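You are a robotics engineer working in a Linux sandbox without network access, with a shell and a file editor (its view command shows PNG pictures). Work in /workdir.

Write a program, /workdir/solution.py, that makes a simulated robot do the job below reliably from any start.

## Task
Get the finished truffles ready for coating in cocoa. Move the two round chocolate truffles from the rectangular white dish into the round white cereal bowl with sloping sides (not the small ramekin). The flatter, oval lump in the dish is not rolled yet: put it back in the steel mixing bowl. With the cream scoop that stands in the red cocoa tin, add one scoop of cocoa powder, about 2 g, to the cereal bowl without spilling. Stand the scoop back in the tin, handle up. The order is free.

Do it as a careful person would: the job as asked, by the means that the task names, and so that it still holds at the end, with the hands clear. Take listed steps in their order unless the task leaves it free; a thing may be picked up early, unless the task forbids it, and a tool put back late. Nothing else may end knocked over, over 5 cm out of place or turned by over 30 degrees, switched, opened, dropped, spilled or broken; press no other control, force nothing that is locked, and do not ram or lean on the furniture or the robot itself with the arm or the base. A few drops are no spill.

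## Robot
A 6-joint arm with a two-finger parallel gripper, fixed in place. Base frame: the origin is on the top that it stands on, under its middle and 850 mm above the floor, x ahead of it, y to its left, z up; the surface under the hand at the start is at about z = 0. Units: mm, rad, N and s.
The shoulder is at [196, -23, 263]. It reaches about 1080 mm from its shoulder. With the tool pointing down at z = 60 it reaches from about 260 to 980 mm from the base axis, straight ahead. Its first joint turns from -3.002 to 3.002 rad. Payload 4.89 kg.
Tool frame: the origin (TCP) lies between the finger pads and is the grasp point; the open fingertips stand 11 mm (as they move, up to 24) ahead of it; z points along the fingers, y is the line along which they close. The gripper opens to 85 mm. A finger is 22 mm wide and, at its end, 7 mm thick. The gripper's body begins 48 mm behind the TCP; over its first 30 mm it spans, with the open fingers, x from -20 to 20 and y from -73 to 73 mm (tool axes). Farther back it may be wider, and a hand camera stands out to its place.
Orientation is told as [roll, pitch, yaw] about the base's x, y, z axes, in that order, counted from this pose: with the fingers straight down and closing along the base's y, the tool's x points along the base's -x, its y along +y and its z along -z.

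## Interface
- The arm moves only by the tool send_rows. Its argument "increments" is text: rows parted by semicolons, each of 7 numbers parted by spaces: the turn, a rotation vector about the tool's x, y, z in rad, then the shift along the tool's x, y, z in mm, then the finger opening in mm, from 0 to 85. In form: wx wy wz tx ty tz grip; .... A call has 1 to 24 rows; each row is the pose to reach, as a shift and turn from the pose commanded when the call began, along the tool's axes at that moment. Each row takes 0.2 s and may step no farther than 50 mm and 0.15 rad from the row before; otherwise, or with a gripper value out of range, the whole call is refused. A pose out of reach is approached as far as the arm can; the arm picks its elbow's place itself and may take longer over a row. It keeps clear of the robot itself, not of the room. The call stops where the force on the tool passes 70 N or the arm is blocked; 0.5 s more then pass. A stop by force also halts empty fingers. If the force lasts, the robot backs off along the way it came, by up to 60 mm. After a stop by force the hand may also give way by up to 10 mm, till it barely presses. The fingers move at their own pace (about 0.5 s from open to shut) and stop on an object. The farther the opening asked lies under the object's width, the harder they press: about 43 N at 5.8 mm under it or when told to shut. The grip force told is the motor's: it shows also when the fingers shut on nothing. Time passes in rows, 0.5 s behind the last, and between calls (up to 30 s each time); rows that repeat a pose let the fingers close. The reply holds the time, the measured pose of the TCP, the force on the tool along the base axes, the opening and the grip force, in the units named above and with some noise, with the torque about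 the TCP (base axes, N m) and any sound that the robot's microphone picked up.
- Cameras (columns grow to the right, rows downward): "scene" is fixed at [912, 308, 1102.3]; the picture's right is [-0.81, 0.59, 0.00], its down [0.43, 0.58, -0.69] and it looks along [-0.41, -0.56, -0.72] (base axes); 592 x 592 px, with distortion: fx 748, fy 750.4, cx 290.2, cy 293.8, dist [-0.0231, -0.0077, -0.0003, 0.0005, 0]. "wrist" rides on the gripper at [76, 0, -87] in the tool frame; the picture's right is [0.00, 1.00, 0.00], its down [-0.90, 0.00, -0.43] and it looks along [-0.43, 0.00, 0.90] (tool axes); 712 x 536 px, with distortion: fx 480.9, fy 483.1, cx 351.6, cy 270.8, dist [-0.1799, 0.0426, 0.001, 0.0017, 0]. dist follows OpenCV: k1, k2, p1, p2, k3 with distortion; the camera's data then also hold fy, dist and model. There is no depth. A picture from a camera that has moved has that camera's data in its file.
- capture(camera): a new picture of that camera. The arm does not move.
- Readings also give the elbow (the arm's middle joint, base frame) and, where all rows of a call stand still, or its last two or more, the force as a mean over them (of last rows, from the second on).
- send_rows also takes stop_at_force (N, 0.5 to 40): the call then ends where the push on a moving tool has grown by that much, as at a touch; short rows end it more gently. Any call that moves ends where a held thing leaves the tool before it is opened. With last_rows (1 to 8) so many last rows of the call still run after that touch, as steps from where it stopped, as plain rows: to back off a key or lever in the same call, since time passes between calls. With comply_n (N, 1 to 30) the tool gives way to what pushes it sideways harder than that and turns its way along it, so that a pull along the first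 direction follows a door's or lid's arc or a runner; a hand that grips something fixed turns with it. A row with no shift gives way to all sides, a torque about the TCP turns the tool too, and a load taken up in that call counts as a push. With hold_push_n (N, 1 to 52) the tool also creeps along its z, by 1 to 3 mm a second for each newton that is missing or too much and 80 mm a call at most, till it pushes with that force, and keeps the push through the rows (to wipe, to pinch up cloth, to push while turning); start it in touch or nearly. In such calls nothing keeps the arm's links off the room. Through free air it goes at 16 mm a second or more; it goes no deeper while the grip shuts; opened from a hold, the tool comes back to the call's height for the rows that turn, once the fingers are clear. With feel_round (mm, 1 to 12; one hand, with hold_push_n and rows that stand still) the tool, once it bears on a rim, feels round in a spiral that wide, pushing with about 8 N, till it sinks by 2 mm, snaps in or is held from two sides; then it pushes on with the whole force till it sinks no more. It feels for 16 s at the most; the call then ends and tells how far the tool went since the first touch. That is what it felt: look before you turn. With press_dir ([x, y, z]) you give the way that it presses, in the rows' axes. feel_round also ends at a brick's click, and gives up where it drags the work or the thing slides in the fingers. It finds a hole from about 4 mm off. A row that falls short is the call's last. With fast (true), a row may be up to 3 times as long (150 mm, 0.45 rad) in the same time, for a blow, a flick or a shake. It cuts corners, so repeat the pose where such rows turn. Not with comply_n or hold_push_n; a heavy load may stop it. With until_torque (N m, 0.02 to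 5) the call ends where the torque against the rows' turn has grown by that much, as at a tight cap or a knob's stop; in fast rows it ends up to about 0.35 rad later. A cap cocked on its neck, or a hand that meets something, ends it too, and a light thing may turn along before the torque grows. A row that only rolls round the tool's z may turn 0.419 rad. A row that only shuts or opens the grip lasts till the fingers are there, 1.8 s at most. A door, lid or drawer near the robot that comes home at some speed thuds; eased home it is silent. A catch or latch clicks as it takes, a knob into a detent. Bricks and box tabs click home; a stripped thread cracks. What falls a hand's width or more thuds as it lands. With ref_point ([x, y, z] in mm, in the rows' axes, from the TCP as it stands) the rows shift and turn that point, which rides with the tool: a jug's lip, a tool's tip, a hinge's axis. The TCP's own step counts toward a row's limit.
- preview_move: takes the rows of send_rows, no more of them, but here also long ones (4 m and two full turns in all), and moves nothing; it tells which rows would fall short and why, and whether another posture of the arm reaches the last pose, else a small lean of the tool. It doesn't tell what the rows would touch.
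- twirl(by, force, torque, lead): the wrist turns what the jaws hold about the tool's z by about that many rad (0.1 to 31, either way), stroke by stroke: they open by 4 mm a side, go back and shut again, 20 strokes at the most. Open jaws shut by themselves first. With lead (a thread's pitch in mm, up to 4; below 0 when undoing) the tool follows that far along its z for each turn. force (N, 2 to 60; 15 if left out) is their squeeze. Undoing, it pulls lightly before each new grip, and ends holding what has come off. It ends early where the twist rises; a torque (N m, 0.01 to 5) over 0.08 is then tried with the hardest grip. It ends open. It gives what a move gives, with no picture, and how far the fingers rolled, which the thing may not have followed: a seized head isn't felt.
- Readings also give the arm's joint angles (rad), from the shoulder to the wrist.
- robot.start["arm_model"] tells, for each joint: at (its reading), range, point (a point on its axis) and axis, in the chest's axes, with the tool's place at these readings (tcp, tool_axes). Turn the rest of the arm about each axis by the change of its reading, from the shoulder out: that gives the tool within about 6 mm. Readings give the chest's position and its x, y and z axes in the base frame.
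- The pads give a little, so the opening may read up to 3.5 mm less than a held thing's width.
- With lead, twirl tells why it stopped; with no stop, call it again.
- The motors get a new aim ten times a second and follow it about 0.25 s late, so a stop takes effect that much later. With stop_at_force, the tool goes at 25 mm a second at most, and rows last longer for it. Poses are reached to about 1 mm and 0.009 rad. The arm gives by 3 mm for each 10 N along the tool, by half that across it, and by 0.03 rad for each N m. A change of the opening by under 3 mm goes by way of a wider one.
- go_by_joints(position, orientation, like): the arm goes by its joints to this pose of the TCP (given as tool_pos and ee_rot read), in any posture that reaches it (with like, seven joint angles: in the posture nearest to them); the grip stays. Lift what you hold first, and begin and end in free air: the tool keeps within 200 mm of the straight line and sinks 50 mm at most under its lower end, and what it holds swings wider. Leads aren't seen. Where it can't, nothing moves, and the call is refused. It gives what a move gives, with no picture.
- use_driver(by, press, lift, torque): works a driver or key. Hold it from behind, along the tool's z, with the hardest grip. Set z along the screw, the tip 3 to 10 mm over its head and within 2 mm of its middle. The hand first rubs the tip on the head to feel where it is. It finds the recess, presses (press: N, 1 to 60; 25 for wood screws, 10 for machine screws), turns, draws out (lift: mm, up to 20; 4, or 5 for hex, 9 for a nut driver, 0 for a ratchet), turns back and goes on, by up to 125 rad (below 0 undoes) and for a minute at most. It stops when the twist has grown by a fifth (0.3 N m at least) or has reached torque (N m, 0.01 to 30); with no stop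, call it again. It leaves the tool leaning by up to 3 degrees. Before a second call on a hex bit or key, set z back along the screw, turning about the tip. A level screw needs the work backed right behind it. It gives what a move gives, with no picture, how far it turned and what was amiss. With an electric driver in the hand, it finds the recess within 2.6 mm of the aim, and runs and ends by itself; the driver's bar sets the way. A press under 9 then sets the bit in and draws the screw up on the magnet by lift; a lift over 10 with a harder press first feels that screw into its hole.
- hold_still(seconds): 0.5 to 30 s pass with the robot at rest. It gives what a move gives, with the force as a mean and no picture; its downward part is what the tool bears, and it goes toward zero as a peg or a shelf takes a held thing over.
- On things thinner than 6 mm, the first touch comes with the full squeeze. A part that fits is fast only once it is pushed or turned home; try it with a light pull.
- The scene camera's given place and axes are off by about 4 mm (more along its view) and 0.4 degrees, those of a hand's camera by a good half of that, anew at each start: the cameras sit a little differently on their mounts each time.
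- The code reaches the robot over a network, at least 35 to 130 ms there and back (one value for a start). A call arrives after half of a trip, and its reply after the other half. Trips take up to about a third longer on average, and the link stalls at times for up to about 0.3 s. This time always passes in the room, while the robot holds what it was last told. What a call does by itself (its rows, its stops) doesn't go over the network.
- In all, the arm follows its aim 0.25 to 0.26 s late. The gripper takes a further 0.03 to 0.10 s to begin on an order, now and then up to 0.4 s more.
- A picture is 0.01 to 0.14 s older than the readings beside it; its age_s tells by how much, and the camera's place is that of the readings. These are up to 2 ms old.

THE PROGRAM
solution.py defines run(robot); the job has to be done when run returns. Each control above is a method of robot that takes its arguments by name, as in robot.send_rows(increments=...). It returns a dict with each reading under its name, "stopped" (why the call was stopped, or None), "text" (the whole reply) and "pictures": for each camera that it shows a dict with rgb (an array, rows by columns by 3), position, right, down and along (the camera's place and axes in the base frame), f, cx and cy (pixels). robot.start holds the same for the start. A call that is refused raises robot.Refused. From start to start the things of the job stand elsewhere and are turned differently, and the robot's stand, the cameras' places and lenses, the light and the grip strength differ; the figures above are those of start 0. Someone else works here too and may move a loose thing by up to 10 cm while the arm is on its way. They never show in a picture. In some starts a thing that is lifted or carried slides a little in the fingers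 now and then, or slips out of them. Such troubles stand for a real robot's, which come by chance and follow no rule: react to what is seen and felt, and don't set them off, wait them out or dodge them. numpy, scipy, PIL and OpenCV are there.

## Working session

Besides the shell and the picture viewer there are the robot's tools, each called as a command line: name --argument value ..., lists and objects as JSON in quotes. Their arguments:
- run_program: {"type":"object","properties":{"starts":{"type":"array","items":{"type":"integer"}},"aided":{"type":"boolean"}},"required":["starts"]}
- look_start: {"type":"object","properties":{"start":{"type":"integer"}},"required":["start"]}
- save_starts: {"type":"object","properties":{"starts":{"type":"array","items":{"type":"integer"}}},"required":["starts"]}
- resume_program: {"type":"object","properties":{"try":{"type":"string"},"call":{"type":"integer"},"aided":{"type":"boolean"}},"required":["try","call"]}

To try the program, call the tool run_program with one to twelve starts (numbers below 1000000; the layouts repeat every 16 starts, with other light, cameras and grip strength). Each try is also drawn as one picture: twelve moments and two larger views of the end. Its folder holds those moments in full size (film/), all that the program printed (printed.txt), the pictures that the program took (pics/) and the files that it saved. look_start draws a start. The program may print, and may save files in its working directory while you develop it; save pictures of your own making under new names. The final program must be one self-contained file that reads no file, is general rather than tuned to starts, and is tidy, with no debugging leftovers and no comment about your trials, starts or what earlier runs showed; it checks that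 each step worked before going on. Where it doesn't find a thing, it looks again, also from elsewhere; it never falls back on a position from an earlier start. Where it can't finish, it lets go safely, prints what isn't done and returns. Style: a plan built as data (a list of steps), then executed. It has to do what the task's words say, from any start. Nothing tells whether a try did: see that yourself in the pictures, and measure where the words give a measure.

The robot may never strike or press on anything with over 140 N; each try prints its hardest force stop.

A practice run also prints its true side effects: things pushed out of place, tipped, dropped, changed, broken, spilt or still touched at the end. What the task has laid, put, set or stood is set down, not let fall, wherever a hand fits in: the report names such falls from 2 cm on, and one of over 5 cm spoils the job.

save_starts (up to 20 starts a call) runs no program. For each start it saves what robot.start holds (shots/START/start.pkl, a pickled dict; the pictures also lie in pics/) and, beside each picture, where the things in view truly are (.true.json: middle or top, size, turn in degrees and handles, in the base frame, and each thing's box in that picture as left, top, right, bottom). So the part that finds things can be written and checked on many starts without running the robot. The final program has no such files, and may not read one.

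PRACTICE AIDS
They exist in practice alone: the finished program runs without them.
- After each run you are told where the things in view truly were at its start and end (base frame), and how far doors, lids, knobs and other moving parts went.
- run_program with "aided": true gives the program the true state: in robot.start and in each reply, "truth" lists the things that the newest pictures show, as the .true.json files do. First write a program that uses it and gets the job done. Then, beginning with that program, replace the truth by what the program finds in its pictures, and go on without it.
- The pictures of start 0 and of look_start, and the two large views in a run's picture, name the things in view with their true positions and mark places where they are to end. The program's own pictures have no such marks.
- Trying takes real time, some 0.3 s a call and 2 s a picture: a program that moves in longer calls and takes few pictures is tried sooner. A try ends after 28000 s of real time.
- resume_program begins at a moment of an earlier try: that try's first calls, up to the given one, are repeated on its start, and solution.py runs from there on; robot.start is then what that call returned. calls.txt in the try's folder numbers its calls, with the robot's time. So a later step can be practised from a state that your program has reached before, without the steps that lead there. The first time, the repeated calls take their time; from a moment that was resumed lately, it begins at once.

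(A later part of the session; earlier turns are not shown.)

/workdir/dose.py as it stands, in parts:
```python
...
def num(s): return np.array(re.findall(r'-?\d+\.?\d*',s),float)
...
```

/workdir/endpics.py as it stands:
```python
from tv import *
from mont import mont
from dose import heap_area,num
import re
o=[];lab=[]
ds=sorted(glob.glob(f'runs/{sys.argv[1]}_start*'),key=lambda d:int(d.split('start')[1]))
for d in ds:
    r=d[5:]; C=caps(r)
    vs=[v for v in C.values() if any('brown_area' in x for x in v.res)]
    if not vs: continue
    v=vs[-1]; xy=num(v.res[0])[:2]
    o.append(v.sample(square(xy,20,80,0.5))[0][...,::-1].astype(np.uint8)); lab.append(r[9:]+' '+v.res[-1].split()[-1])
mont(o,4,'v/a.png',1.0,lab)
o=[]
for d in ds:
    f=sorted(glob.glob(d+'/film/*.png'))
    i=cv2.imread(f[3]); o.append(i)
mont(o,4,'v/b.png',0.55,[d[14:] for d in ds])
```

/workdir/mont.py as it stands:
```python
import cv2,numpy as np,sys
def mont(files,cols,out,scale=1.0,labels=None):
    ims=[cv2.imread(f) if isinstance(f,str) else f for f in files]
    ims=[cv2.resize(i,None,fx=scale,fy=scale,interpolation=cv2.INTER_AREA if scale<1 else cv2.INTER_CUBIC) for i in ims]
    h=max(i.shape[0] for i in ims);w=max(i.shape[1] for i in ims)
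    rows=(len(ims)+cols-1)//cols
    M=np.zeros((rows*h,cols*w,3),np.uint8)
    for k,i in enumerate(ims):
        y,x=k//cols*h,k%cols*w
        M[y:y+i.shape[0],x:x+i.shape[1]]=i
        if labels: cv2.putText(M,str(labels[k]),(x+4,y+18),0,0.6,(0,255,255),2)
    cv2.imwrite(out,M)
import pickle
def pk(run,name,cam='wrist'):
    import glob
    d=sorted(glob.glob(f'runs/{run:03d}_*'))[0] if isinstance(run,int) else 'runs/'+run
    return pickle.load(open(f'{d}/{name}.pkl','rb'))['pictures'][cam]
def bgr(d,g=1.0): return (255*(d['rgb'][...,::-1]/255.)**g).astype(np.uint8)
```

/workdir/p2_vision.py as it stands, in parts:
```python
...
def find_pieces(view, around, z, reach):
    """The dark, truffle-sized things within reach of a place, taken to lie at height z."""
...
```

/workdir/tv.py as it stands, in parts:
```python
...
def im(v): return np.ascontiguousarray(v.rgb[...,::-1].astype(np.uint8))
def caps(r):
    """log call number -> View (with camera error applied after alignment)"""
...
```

run_program --starts '[300,301,302,303,304,305,306,307,308,309,310,311]'

```text
start 300: the program ran to its end; ended at 292 s after 168 calls; force stops 0; side effects: none; picture: runs/037_start300/film.png
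truly, at the start (base frame, mm): chocolate truffle middle [688.0, -488.0, 20.0]; cereal bowl middle [587.0, -306.0, 34.0], turned -104.0 degrees; chocolate truffle middle [683.0, -538.0, 21.0]; truffle mix lump middle [633.0, -586.0, 16.0]; steel mixing bowl middle [298.0, -585.0, 55.0], turned -70.0 degrees; cream scoop middle [507.0, -100.0, 96.0], turned 180.0 degrees; red cocoa tin middle [530.0, -100.0, 74.0], turned -90.0 degrees; sponge middle [330.0, 50.0, 16.0]; ramekin middle [220.0, 210.0, 23.0], turned -90.0 degrees; kitchen scale tare button middle [334.0, 355.0, 19.0], slid to -0.0 (shut 0.0, open 2.0); teaspoon middle [190.0, 50.0, 7.0], turned -75.0 degrees; wooden spatula middle [366.0, -199.0, 85.0], turned 10.0 degrees; kitchen scale middle [420.0, 410.0, 9.0], turned -90.0 degrees
truly, at the end (base frame, mm): chocolate truffle middle [579.0, -292.0, 23.0]; cereal bowl middle [587.0, -307.0, 34.0], turned -105.0 degrees; chocolate truffle middle [595.0, -324.0, 24.0]; truffle mix lump middle [294.0, -582.0, 39.0]; steel mixing bowl middle [298.0, -585.0, 55.0], turned -70.0 degrees; cream scoop middle [508.0, -104.0, 98.0], turned -176.0 degrees; red cocoa tin middle [529.0, -99.0, 74.0], turned -89.0 degrees; sponge middle [330.0, 50.0, 16.0]; ramekin middle [220.0, 210.0, 23.0], turned -90.0 degrees; kitchen scale tare button middle [334.0, 355.0, 19.0], slid to -0.0 (shut 0.0, open 2.0); teaspoon middle [190.0, 50.0, 7.0], turned -75.0 degrees; wooden spatula middle [366.0, -199.0, 85.0], turned 10.0 degrees; kitchen scale middle [420.0, 410.0, 9.0], turned -90.0 degrees
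truly, parts that move: kitchen scale tare button slides from 0 (shut) to 2 (open) mm: -0 at the start, -0 to -0 on the way, -0 at the end
All done.

start 301: the program ran to its end; ended at 285 s after 157 calls; force stops 0; side effects: none; picture: runs/037_start301/film.png
truly, at the start (base frame, mm): chocolate truffle middle [688.0, -487.0, 20.0]; cereal bowl middle [597.0, -264.0, 34.0], turned 133.0 degrees; chocolate truffle middle [683.0, -537.0, 21.0]; truffle mix lump middle [633.0, -586.0, 16.0]; steel mixing bowl middle [313.0, -552.0, 55.0], turned -67.0 degrees; cream scoop middle [507.0, -100.0, 96.0], turned 180.0 degrees; red cocoa tin middle [530.0, -100.0, 74.0], turned -90.0 degrees; wooden spatula middle [367.0, -199.0, 85.0], turned 10.0 degrees; food processor bowl middle [333.0, -211.0, 73.0], turned -155.0 degrees; chocolate truffle mix middle [316.0, -553.0, 17.0]
truly, at the end (base frame, mm): chocolate truffle middle [601.0, -281.0, 23.0]; cereal bowl middle [597.0, -264.0, 34.0], turned 133.0 degrees; chocolate truffle middle [593.0, -248.0, 24.0]; truffle mix lump middle [320.0, -563.0, 39.0]; steel mixing bowl middle [313.0, -552.0, 55.0], turned -67.0 degrees; cream scoop middle [508.0, -103.0, 99.0], turned -175.0 degrees; red cocoa tin middle [530.0, -100.0, 74.0], turned -90.0 degrees; wooden spatula middle [367.0, -199.0, 85.0], turned 10.0 degrees; food processor bowl middle [333.0, -211.0, 73.0], turned -155.0 degrees; chocolate truffle mix middle [316.0, -553.0, 16.0]
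All done.

start 302: the program ran to its end; ended at 287 s after 161 calls; force stops 0; side effects: none; picture: runs/037_start302/film.png
truly, at the start (base frame, mm): chocolate truffle middle [688.0, -487.0, 20.0]; cereal bowl middle [571.0, -263.0, 34.0], turned 99.0 degrees; chocolate truffle middle [683.0, -537.0, 21.0]; truffle mix lump middle [633.0, -586.0, 16.0]; steel mixing bowl middle [316.0, -599.0, 55.0], turned -101.0 degrees; cream scoop middle [507.0, -100.0, 96.0], turned 180.0 degrees; red cocoa tin middle [530.0, -100.0, 74.0], turned -90.0 degrees; chocolate truffle mix middle [318.0, -601.0, 17.0]; wooden spatula middle [367.0, -199.0, 85.0], turned 10.0 degrees; food processor bowl middle [333.0, -211.0, 73.0], turned -155.0 degrees
truly, at the end (base frame, mm): chocolate truffle middle [538.0, -315.0, 23.0]; cereal bowl middle [540.0, -332.0, 34.0], turned 103.0 degrees; chocolate truffle middle [543.0, -349.0, 24.0]; truffle mix lump middle [317.0, -597.0, 38.0]; steel mixing bowl middle [316.0, -599.0, 55.0], turned -101.0 degrees; cream scoop middle [508.0, -99.0, 99.0], turned 179.0 degrees; red cocoa tin middle [530.0, -100.0, 74.0], turned -90.0 degrees; chocolate truffle mix middle [319.0, -601.0, 16.0]; wooden spatula middle [367.0, -199.0, 85.0], turned 10.0 degrees; food processor bowl middle [333.0, -211.0, 73.0], turned -155.0 degrees
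All done.

start 303: the program ran to its end; ended at 296 s after 168 calls; force stops 0; side effects: none; picture: runs/037_start303/film.png
truly, at the start (base frame, mm): chocolate truffle middle [688.0, -487.0, 20.0]; cereal bowl middle [647.0, -324.0, 34.0], turned -80.0 degrees; chocolate truffle middle [683.0, -537.0, 21.0]; truffle mix lump middle [633.0, -586.0, 16.0]; steel mixing bowl middle [165.0, -553.0, 55.0], turned 97.0 degrees; cream scoop middle [507.0, -100.0, 96.0], turned 180.0 degrees; red cocoa tin middle [530.0, -100.0, 74.0], turned -90.0 degrees; sponge middle [330.0, 50.0, 16.0]; ramekin middle [220.0, 210.0, 23.0], turned -90.0 degrees; kitchen scale middle [420.0, 410.0, 9.0], turned -90.0 degrees; wooden spatula middle [367.0, -199.0, 85.0], turned 10.0 degrees
truly, at the end (base frame, mm): chocolate truffle middle [654.0, -338.0, 23.0]; cereal bowl middle [648.0, -323.0, 34.0], turned -81.0 degrees; chocolate truffle middle [642.0, -306.0, 24.0]; truffle mix lump middle [167.0, -563.0, 37.0]; steel mixing bowl middle [165.0, -553.0, 55.0], turned 97.0 degrees; cream scoop middle [508.0, -100.0, 99.0], turned -180.0 degrees; red cocoa tin middle [530.0, -100.0, 74.0], turned -90.0 degrees; sponge middle [330.0, 50.0, 16.0]; ramekin middle [220.0, 210.0, 23.0], turned -90.0 degrees; kitchen scale middle [420.0, 410.0, 9.0], turned -90.0 degrees; wooden spatula middle [367.0, -199.0, 85.0], turned 10.0 degrees
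All done.

start 304: the program ran to its end; ended at 299 s after 163 calls; force stops 0; side effects: none; picture: runs/037_start304/film.png
truly, at the start (base frame, mm): chocolate truffle middle [688.0, -537.0, 20.0]; cereal bowl middle [636.0, -379.0, 34.0], turned 5.0 degrees; chocolate truffle middle [683.0, -587.0, 21.0]; truffle mix lump middle [633.0, -636.0, 16.0]; steel mixing bowl middle [248.0, -574.0, 55.0], turned 81.0 degrees; cream scoop middle [507.0, -150.0, 96.0], turned 180.0 degrees; red cocoa tin middle [530.0, -150.0, 74.0], turned -90.0 degrees; wooden spatula middle [367.0, -249.0, 85.0], turned 10.0 degrees; food processor bowl middle [333.0, -261.0, 73.0], turned -155.0 degrees; chocolate truffle mix middle [246.0, -572.0, 17.0]
truly, at the end (base frame, mm): chocolate truffle middle [639.0, -392.0, 23.0]; cereal bowl middle [636.0, -379.0, 34.0], turned 5.0 degrees; chocolate truffle middle [631.0, -360.0, 24.0]; truffle mix lump middle [246.0, -576.0, 40.0]; steel mixing bowl middle [248.0, -574.0, 55.0], turned 80.0 degrees; cream scoop middle [508.0, -150.0, 99.0], turned 180.0 degrees; red cocoa tin middle [530.0, -150.0, 74.0], turned -90.0 degrees; wooden spatula middle [367.0, -249.0, 85.0], turned 10.0 degrees; food processor bowl middle [333.0, -261.0, 73.0], turned -155.0 degrees; chocolate truffle mix middle [246.0, -572.0, 16.0]
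All done.

start 305: the program ran to its end; ended at 272 s after 149 calls; force stops 0; side effects: none; picture: runs/037_start305/film.png
truly, at the start (base frame, mm): chocolate truffle middle [688.0, -537.0, 20.0]; cereal bowl middle [686.0, -288.0, 34.0], turned -8.0 degrees; chocolate truffle middle [683.0, -587.0, 21.0]; truffle mix lump middle [633.0, -636.0, 16.0]; steel mixing bowl middle [280.0, -658.0, 55.0], turned 179.0 degrees; cream scoop middle [507.0, -150.0, 96.0], turned 180.0 degrees; red cocoa tin middle [530.0, -150.0, 74.0], turned -90.0 degrees; wooden spatula middle [367.0, -249.0, 85.0], turned 10.0 degrees; food processor bowl middle [333.0, -261.0, 73.0], turned -155.0 degrees
truly, at the end (base frame, mm): chocolate truffle middle [679.0, -271.0, 23.0]; cereal bowl middle [686.0, -288.0, 34.0], turned -8.0 degrees; chocolate truffle middle [692.0, -304.0, 24.0]; truffle mix lump middle [271.0, -664.0, 39.0]; steel mixing bowl middle [280.0, -658.0, 55.0], turned 179.0 degrees; cream scoop middle [507.0, -152.0, 98.0], turned 176.0 degrees; red cocoa tin middle [530.0, -150.0, 74.0], turned -90.0 degrees; wooden spatula middle [367.0, -249.0, 85.0], turned 10.0 degrees; food processor bowl middle [333.0, -261.0, 73.0], turned -155.0 degrees; chocolate truffle mix middle [278.0, -661.0, 16.0]
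All done.

start 306: the program ran to its end; ended at 249 s after 141 calls; force stops 0; side effects: none; picture: runs/037_start306/film.png
truly, at the start (base frame, mm): chocolate truffle middle [688.0, -488.0, 20.0]; cereal bowl middle [628.0, -304.0, 34.0], turned -97.0 degrees; chocolate truffle middle [683.0, -538.0, 21.0]; truffle mix lump middle [633.0, -586.0, 16.0]; steel mixing bowl middle [151.0, -516.0, 55.0], turned 85.0 degrees; cream scoop middle [507.0, -100.0, 96.0], turned 180.0 degrees; red cocoa tin middle [530.0, -100.0, 74.0], turned -90.0 degrees; wooden spatula middle [366.0, -199.0, 85.0], turned 10.0 degrees; food processor bowl middle [333.0, -211.0, 73.0], turned -155.0 degrees; sponge middle [330.0, 50.0, 16.0]
truly, at the end (base frame, mm): chocolate truffle middle [619.0, -287.0, 23.0]; cereal bowl middle [627.0, -305.0, 34.0], turned -98.0 degrees; chocolate truffle middle [632.0, -319.0, 24.0]; truffle mix lump middle [151.0, -527.0, 37.0]; steel mixing bowl middle [151.0, -516.0, 55.0], turned 85.0 degrees; cream scoop middle [508.0, -100.0, 98.0], turned -178.0 degrees; red cocoa tin middle [530.0, -100.0, 74.0], turned -90.0 degrees; wooden spatula middle [366.0, -199.0, 85.0], turned 10.0 degrees; food processor bowl middle [333.0, -211.0, 73.0], turned -155.0 degrees; sponge middle [330.0, 50.0, 16.0]
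All done.

start 307: the program ran to its end; ended at 278 s after 166 calls; force stops 0; side effects: none; picture: runs/037_start307/film.png
truly, at the start (base frame, mm): chocolate truffle middle [688.0, -537.0, 20.0]; cereal bowl middle [684.0, -234.0, 34.0], turned -177.0 degrees; chocolate truffle middle [683.0, -587.0, 21.0]; truffle mix lump middle [633.0, -636.0, 16.0]; steel mixing bowl middle [342.0, -577.0, 55.0], turned 94.0 degrees; cream scoop middle [507.0, -150.0, 96.0], turned 180.0 degrees; red cocoa tin middle [530.0, -150.0, 74.0], turned -90.0 degrees; sponge middle [330.0, 0.0, 16.0]; wooden spatula middle [367.0, -249.0, 85.0], turned 10.0 degrees; food processor bowl middle [333.0, -261.0, 73.0], turned -155.0 degrees
truly, at the end (base frame, mm): chocolate truffle middle [692.0, -248.0, 23.0]; cereal bowl middle [685.0, -233.0, 34.0], turned -178.0 degrees; chocolate truffle middle [679.0, -215.0, 24.0]; truffle mix lump middle [334.0, -569.0, 41.0]; steel mixing bowl middle [342.0, -577.0, 55.0], turned 94.0 degrees; cream scoop middle [507.0, -150.0, 99.0], turned 178.0 degrees; red cocoa tin middle [530.0, -150.0, 74.0], turned -90.0 degrees; sponge middle [330.0, 0.0, 16.0]; wooden spatula middle [367.0, -249.0, 85.0], turned 10.0 degrees; food processor bowl middle [333.0, -261.0, 73.0], turned -155.0 degrees
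see the cocoa in the cereal bowl: no cocoa shows in the cereal bowl
see the cocoa in the cereal bowl: no cocoa shows in the cereal bowl
Not done: see the cocoa in the cereal bowl

start 308: the program ran to its end; ended at 294 s after 168 calls; force stops 0; side effects: none; picture: runs/037_start308/film.png
truly, at the start (base frame, mm): chocolate truffle middle [688.0, -438.0, 20.0]; cereal bowl middle [634.0, -244.0, 34.0], turned -19.0 degrees; chocolate truffle middle [683.0, -488.0, 21.0]; truffle mix lump middle [633.0, -536.0, 16.0]; steel mixing bowl middle [161.0, -498.0, 55.0], turned -23.0 degrees; cream scoop middle [507.0, -50.0, 96.0], turned 180.0 degrees; red cocoa tin middle [530.0, -50.0, 74.0], turned -90.0 degrees; sponge middle [330.0, 100.0, 16.0]; wooden spatula middle [366.0, -149.0, 85.0], turned 10.0 degrees
truly, at the end (base frame, mm): chocolate truffle middle [627.0, -226.0, 23.0]; cereal bowl middle [634.0, -244.0, 34.0], turned -19.0 degrees; chocolate truffle middle [638.0, -259.0, 24.0]; truffle mix lump middle [155.0, -504.0, 40.0]; steel mixing bowl middle [161.0, -498.0, 55.0], turned -23.0 degrees; cream scoop middle [508.0, -49.0, 99.0], turned 179.0 degrees; red cocoa tin middle [530.0, -50.0, 74.0], turned -90.0 degrees; sponge middle [330.0, 100.0, 16.0]; wooden spatula middle [366.0, -149.0, 85.0], turned 10.0 degrees
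see the cocoa in the cereal bowl: no cocoa shows in the cereal bowl
see the cocoa in the cereal bowl: no cocoa shows in the cereal bowl
Not done: see the cocoa in the cereal bowl

start 309: the program ran to its end; ended at 291 s after 164 calls; force stops 0; side effects: none; picture: runs/037_start309/film.png
truly, at the start (base frame, mm): chocolate truffle middle [688.0, -437.0, 20.0]; cereal bowl middle [647.0, -232.0, 34.0], turned 53.0 degrees; chocolate truffle middle [683.0, -487.0, 21.0]; truffle mix lump middle [633.0, -536.0, 16.0]; steel mixing bowl middle [304.0, -524.0, 55.0], turned 94.0 degrees; cream scoop middle [507.0, -50.0, 96.0], turned 180.0 degrees; red cocoa tin middle [530.0, -50.0, 74.0], turned -90.0 degrees; wooden spatula middle [367.0, -149.0, 85.0], turned 10.0 degrees; food processor bowl middle [333.0, -161.0, 73.0], turned -155.0 degrees; white ceramic dish middle [637.0, -524.0, 26.0], turned -91.0 degrees
truly, at the end (base frame, mm): chocolate truffle middle [638.0, -217.0, 23.0]; cereal bowl middle [647.0, -232.0, 34.0], turned 53.0 degrees; chocolate truffle middle [656.0, -247.0, 24.0]; truffle mix lump middle [304.0, -536.0, 37.0]; steel mixing bowl middle [304.0, -524.0, 55.0], turned 94.0 degrees; cream scoop middle [507.0, -47.0, 98.0], turned 179.0 degrees; red cocoa tin middle [530.0, -50.0, 74.0], turned -90.0 degrees; wooden spatula middle [367.0, -149.0, 85.0], turned 10.0 degrees; food processor bowl middle [333.0, -161.0, 73.0], turned -155.0 degrees; white ceramic dish middle [637.0, -524.0, 26.0], turned -91.0 degrees
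All done.

start 310: the program ran to its end; ended at 273 s after 151 calls; force stops 0; side effects: none; picture: runs/037_start310/film.png
truly, at the start (base frame, mm): chocolate truffle middle [688.0, -487.0, 20.0]; cereal bowl middle [662.0, -291.0, 34.0], turned -153.0 degrees; chocolate truffle middle [683.0, -537.0, 21.0]; truffle mix lump middle [633.0, -586.0, 16.0]; steel mixing bowl middle [161.0, -523.0, 55.0], turned 172.0 degrees; cream scoop middle [507.0, -100.0, 96.0], turned 180.0 degrees; red cocoa tin middle [530.0, -100.0, 74.0], turned -90.0 degrees; cocoa tin top [530.0, -100.0, 4.0], turned -90.0 degrees; sponge middle [330.0, 50.0, 16.0]
truly, at the end (base frame, mm): chocolate truffle middle [657.0, -274.0, 23.0]; cereal bowl middle [662.0, -291.0, 34.0], turned -153.0 degrees; chocolate truffle middle [666.0, -307.0, 24.0]; truffle mix lump middle [160.0, -528.0, 40.0]; steel mixing bowl middle [161.0, -523.0, 55.0], turned 172.0 degrees; cream scoop middle [508.0, -100.0, 99.0], turned 178.0 degrees; red cocoa tin middle [530.0, -100.0, 74.0], turned -90.0 degrees; cocoa tin top [530.0, -100.0, 4.0], turned -90.0 degrees; sponge middle [330.0, 50.0, 16.0]
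All done.

start 311: the program ran to its end; ended at 297 s after 168 calls; force stops 0; side effects: none; picture: runs/037_start311/film.png
truly, at the start (base frame, mm): chocolate truffle middle [688.0, -487.0, 20.0]; cereal bowl middle [589.0, -316.0, 34.0], turned -106.0 degrees; chocolate truffle middle [683.0, -537.0, 21.0]; truffle mix lump middle [633.0, -586.0, 16.0]; steel mixing bowl middle [169.0, -560.0, 55.0], turned 145.0 degrees; cream scoop middle [507.0, -100.0, 96.0], turned 180.0 degrees; red cocoa tin middle [530.0, -100.0, 74.0], turned -90.0 degrees; cocoa tin top [530.0, -100.0, 4.0], turned -90.0 degrees; wooden spatula middle [367.0, -199.0, 85.0], turned 10.0 degrees; chocolate truffle mix middle [166.0, -561.0, 17.0]; food processor bowl middle [333.0, -211.0, 73.0], turned -155.0 degrees
truly, at the end (base frame, mm): chocolate truffle middle [594.0, -331.0, 23.0]; cereal bowl middle [589.0, -316.0, 34.0], turned -106.0 degrees; chocolate truffle middle [585.0, -299.0, 24.0]; truffle mix lump middle [177.0, -574.0, 38.0]; steel mixing bowl middle [169.0, -560.0, 55.0], turned 145.0 degrees; cream scoop middle [508.0, -98.0, 98.0], turned 179.0 degrees; red cocoa tin middle [530.0, -100.0, 74.0], turned -90.0 degrees; cocoa tin top [530.0, -100.0, 4.0], turned -90.0 degrees; chocolate truffle mix middle [166.0, -561.0, 16.0]; wooden spatula middle [367.0, -199.0, 85.0], turned 10.0 degrees; food processor bowl middle [333.0, -211.0, 73.0], turned -155.0 degrees
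All done.
```

```bash
cd /workdir; python3 endpics.py 037; for d in runs/037_*; do echo $d heaps $(grep heap_on_cup $d/log.txt | awk '{printf "%d ",$2}') brown $(grep brown_area $d/log.txt | awk '{printf "%d ",$2}'); done
```

```text
runs/037_start300 heaps 139 122 131 137 134 143 156 156 0 0 brown 1451 2070
runs/037_start301 heaps 143 139 165 148 129 132 0 0 brown 1529 1912
runs/037_start302 heaps 130 167 139 151 173 97 97 0 0 brown 1649 1980
runs/037_start303 heaps 191 167 142 156 172 155 145 149 0 0 brown 1454 1687
runs/037_start304 heaps 168 170 124 136 142 147 150 150 0 0 brown 1413 2077
runs/037_start305 heaps 119 124 145 108 109 0 0 brown 1500 2059
runs/037_start306 heaps 198 96 98 0 0 brown 1588 2102
runs/037_start307 heaps 174 141 164 80 81 0 0 brown 1878 1825 1874
runs/037_start308 heaps 142 167 153 162 96 95 0 0 brown 2375 2391 2433
runs/037_start309 heaps 121 122 145 165 153 155 170 172 0 0 brown 1474 2141
runs/037_start310 heaps 161 163 174 99 97 0 0 brown 1548 1860
runs/037_start311 heaps 169 178 166 183 195 206 118 119 0 0 brown 1459 1740
```

View /workdir/v/a.png

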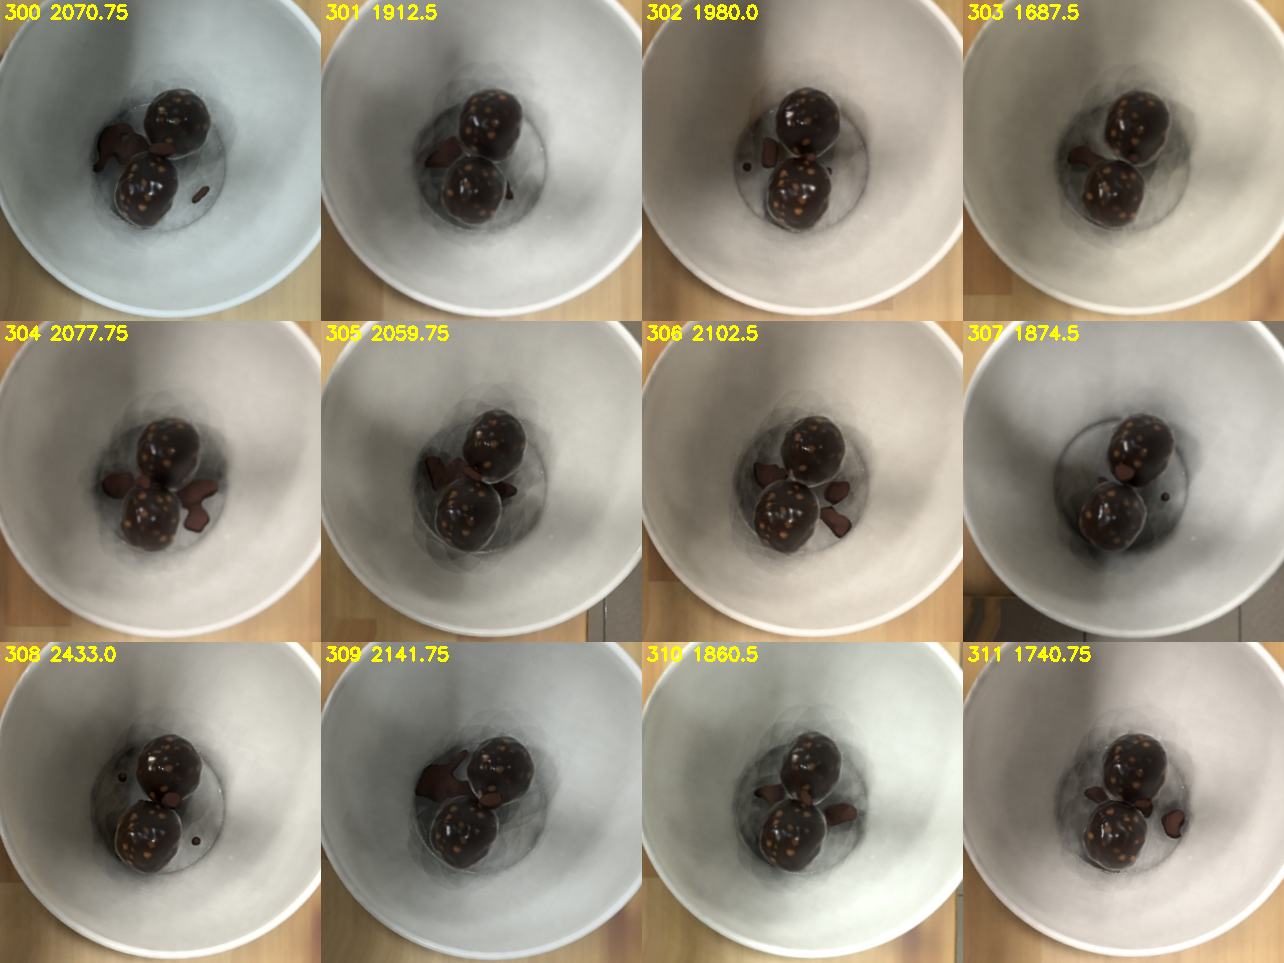

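```bash
cd /workdir && cat > t30.py <<'E'
from tv import *
from dose import num
from mont import mont
o=[];lab=[]
for d in sorted(glob.glob('runs/037_start*')):
    C=caps(d[5:]); L=list(C.items())
    i=max(k for k,(n,v) in enumerate(L) if any('heap_on_cup' in x and float(x.split()[-1])>20 for x in v.res))
    v=[v for n,v in L[i+1:] if any('find_vessel cereal' in x for x in v.res)][0]
    xy=num(v.res[0])[:2]
    ps=find_pieces(v,xy,23,50)
    print(d[-3:],[((p.xy-xy).round(),round(p.length),round(p.width),round(p.fit,2)) for p in ps])
    o.append(im(v)[:330,150:600]); lab.append(d[-3:])
mont(o[:6],3,'v/a.png',0.8,lab)
E
python3 t30.py
```

```text
300 [(array([  9., -17.]), 32, 31, np.float64(0.88)), (array([-8., 15.]), 37, 33, np.float64(0.87))]
301 [(array([-3., 16.]), 32, 30, np.float64(0.88)), (array([  3., -18.]), 37, 33, np.float64(0.87))]
302 [(array([-3., 18.]), 36, 33, np.float64(0.9)), (array([  3., -18.]), 33, 31, np.float64(0.87))]
303 [(array([-6., 18.]), 34, 32, np.float64(0.93)), (array([  7., -15.]), 34, 32, np.float64(0.93))]
304 [(array([  4., -14.]), 34, 31, np.float64(0.9)), (array([-6., 19.]), 33, 31, np.float64(0.88))]
305 [(array([-9., 17.]), 39, 27, np.float64(0.88)), (array([  7., -17.]), 33, 31, np.float64(0.87))]
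306 [(array([-8., 18.]), 34, 29, np.float64(0.88)), (array([  6., -14.]), 33, 31, np.float64(0.85))]
307 [(array([  9., -15.]), 34, 31, np.float64(0.92)), (array([-5., 19.]), 32, 30, np.float64(0.88))]
308 [(array([-8., 18.]), 36, 34, np.float64(0.9)), (array([  4., -14.]), 33, 31, np.float64(0.87))]
309 [(array([ 10., -14.]), 32, 31, np.float64(0.92)), (array([-9., 16.]), 36, 33, np.float64(0.88))]
310 [(array([-6., 17.]), 36, 33, np.float64(0.87)), (array([  5., -16.]), 32, 29, np.float64(0.85))]
311 [(array([  5., -14.]), 37, 31, np.float64(0.88)), (array([-5., 18.]), 34, 32, np.float64(0.87))]
```

View /workdir/v/a.png

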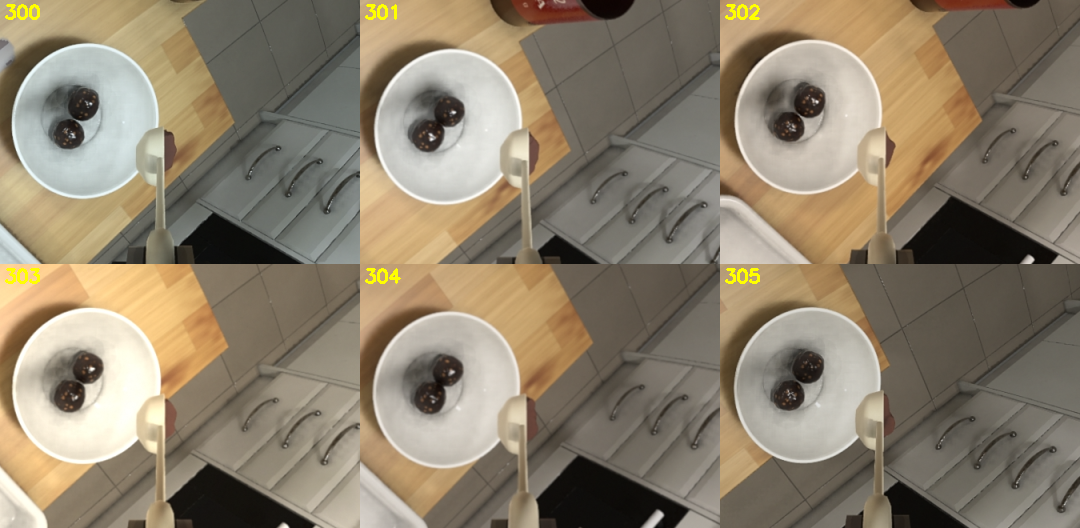

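```bash
cd /workdir && ls && cat mk.sh && wc -l p*.py && cat p1_head.py
```

```text
__pycache__
area.py
dev.py
dev_dip.py
dev_dose.py
dev_force.py
dev_grip.py
dev_pre.py
dev_probe.py
dev_scale.py
dev_shed.py
dips.py
dose.py
e1.py
ed.py
endpics.py
exp1.py
exp2.py
exp3.py
exp4.py
exp5.py
exp6.py
exp7.py
exp8.py
grips.py
gs.py
keys.py
lib.py
mk.sh
mont.py
p1_head.py
p2_vision.py
p3_arm.py
p4_job.py
pics
rad.py
runs
sa.py
sc.py
shots
solution.py
start0
t1.py
t10.py
t11.py
t12.py
t13.py
t2.py
t20.py
t21.py
t22.py
t3.py
t30.py
t4.py
t5.py
t6.py
t7.py
t8.py
t9.py
tv.py
v
#!/bin/bash
cd /workdir; cat p1_head.py p2_vision.py p3_arm.py p4_job.py "$@" > solution.py; python3 -m py_compile solution.py && python3 -m pyflakes solution.py 2>/dev/null; wc -l solution.py
  116 p1_head.py
  314 p2_vision.py
  124 p3_arm.py
  572 p4_job.py
 1126 total
"""Sort the truffles and the lump into their bowls and add a scoop of cocoa.

The job is the list PLAN at the end of this file. Lengths are in mm, angles in
degrees and places in the base frame, unless a name says otherwise.
"""
from contextlib import suppress
from dataclasses import dataclass, replace
from itertools import chain, product

import cv2
import numpy as np
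from scipy.ndimage import grey_opening, median_filter
from scipy.spatial.transform import Rotation

X, Y, Z = np.eye(3)


class Trouble(Exception):
    """A step did not go as it should."""


class OutOfReach(Trouble):
    """The arm fell short of its aim."""


def turn(axis, degrees):
    return Rotation.from_rotvec(np.radians(degrees) * axis).as_matrix()


def bearing(vector):
    return np.degrees(np.arctan2(vector[1], vector[0]))


def toward(degrees):
    return np.array([np.cos(np.radians(degrees)), np.sin(np.radians(degrees))])


def wrap(degrees):
    return (degrees + 180) % 360 - 180


def at(xy, z):
    return np.array([xy[0], xy[1], z], float)


def apart(a, b):
    return float(np.linalg.norm(np.subtract(a, b)))


# ------------------------------------------------------------------ the things

@dataclass(frozen=True, eq=False)
class Vessel:
    """An open vessel whose rim is a rounded rectangle (or a circle)."""
    name: str
    half: tuple            # half length and half width of the rim
    corner: float          # radius of the rim's corners
    height: float
    top: float             # height of the tallest thing that stands in it
    floor: float           # height of the floor inside
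    floor_inset: float     # from the rim's outer edge to the edge of the floor
    brightness: tuple      # range of the inside's brightness
    saturation: tuple      # range of the inside's colour saturation
    xy: np.ndarray = None
    angle: float = 0.0
    scale: float = 1.0     # size as seen over true size

    @property
    def is_round(self):
        return self.half[0] == self.corner

    def outline(self):
        """Evenly spaced points of the rim in its own axes, and their normals."""
        angles = np.linspace(0, 2 * np.pi, 240, endpoint=False) + np.pi / 240
        normals = np.c_[np.cos(angles), np.sin(angles)]
        dense = np.sign(normals) * np.subtract(self.half, self.corner) + self.corner * normals
        dense = np.vstack([dense, dense[0]])
        length = np.r_[0, np.cumsum(np.linalg.norm(np.diff(dense, axis=0), axis=1))]
        even = np.linspace(0, length[-1], 120, endpoint=False)
        points = np.c_[np.interp(even, length, dense[:, 0]), np.interp(even, length, dense[:, 1])]
        along = np.roll(points, -1, 0) - np.roll(points, 1, 0)
        along /= np.linalg.norm(along, axis=1, keepdims=True)
        return points, np.c_[along[:, 1], -along[:, 0]]

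    def outside(self, points):
        """How far points lie outside the rim, seen from above (below 0: inside)."""
        local = (np.asarray(points)[..., :2] - self.xy) @ turn(Z, self.angle)[:2, :2]
        over = np.abs(local) - np.subtract(self.half, self.corner)
        return np.linalg.norm(np.maximum(over, 0), axis=-1) + np.minimum(over.max(-1), 0) - self.corner

    def clearance(self, points, inside):
        """Rough distance to the sloping wall from points that are to stay inside it, or outside."""
        depth = np.clip((self.height - points[:, 2]) / (self.height - self.floor), 0, 1)
        outside, slope = self.outside(points), self.floor_inset - 6
        sideways = -outside - 6 - depth * slope if inside else outside + depth ** 2 * slope
        above = points[:, 2] - self.height
        return np.where(above > 0, np.hypot(np.maximum(sideways, 0), above), sideways)


DISH = Vessel("dish", (136, 113), 30, 52, 52, 4, 30, (105, 255), (0, 0.3))
BOWL = Vessel("cereal bowl", (74.8, 74.8), 74.8, 68, 68, 7, 42, (120, 255), (0, 0.3))
STEEL = Vessel("mixing bowl", (122, 122), 122, 110, 110, 7, 60, (45, 200), (0, 0.3))
TIN = Vessel("cocoa tin", (38.5, 38.5), 38.5, 148, 192, 4, 6, (0, 70), (0.2, 1))
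PROCESSOR = Vessel("food processor bowl", (97, 97), 97, 147, 170, 4, 15, (50, 255), (0.25, 1))
VESSELS = (DISH, BOWL, STEEL, TIN, PROCESSOR)

TRUFFLE_RADIUS = 16
LUMP_ELONGATION = 1.28  # length over width; the rolled truffles stay below it

RING_RADIUS = 14.5      # of the middle line of the ring that ends the scoop's handle
RING_TUBE = 5.0
CUP_REACH = 150.0       # from the middle of the ring to the middle of the cup
CUP_RADIUS = 21

CAMERA_OUT, CAMERA_BACK = 76, 87    # the wrist camera's place from the TCP
FINGERTIP_ROW = 0.58                # share of the wrist picture's height that the fingers leave free
```

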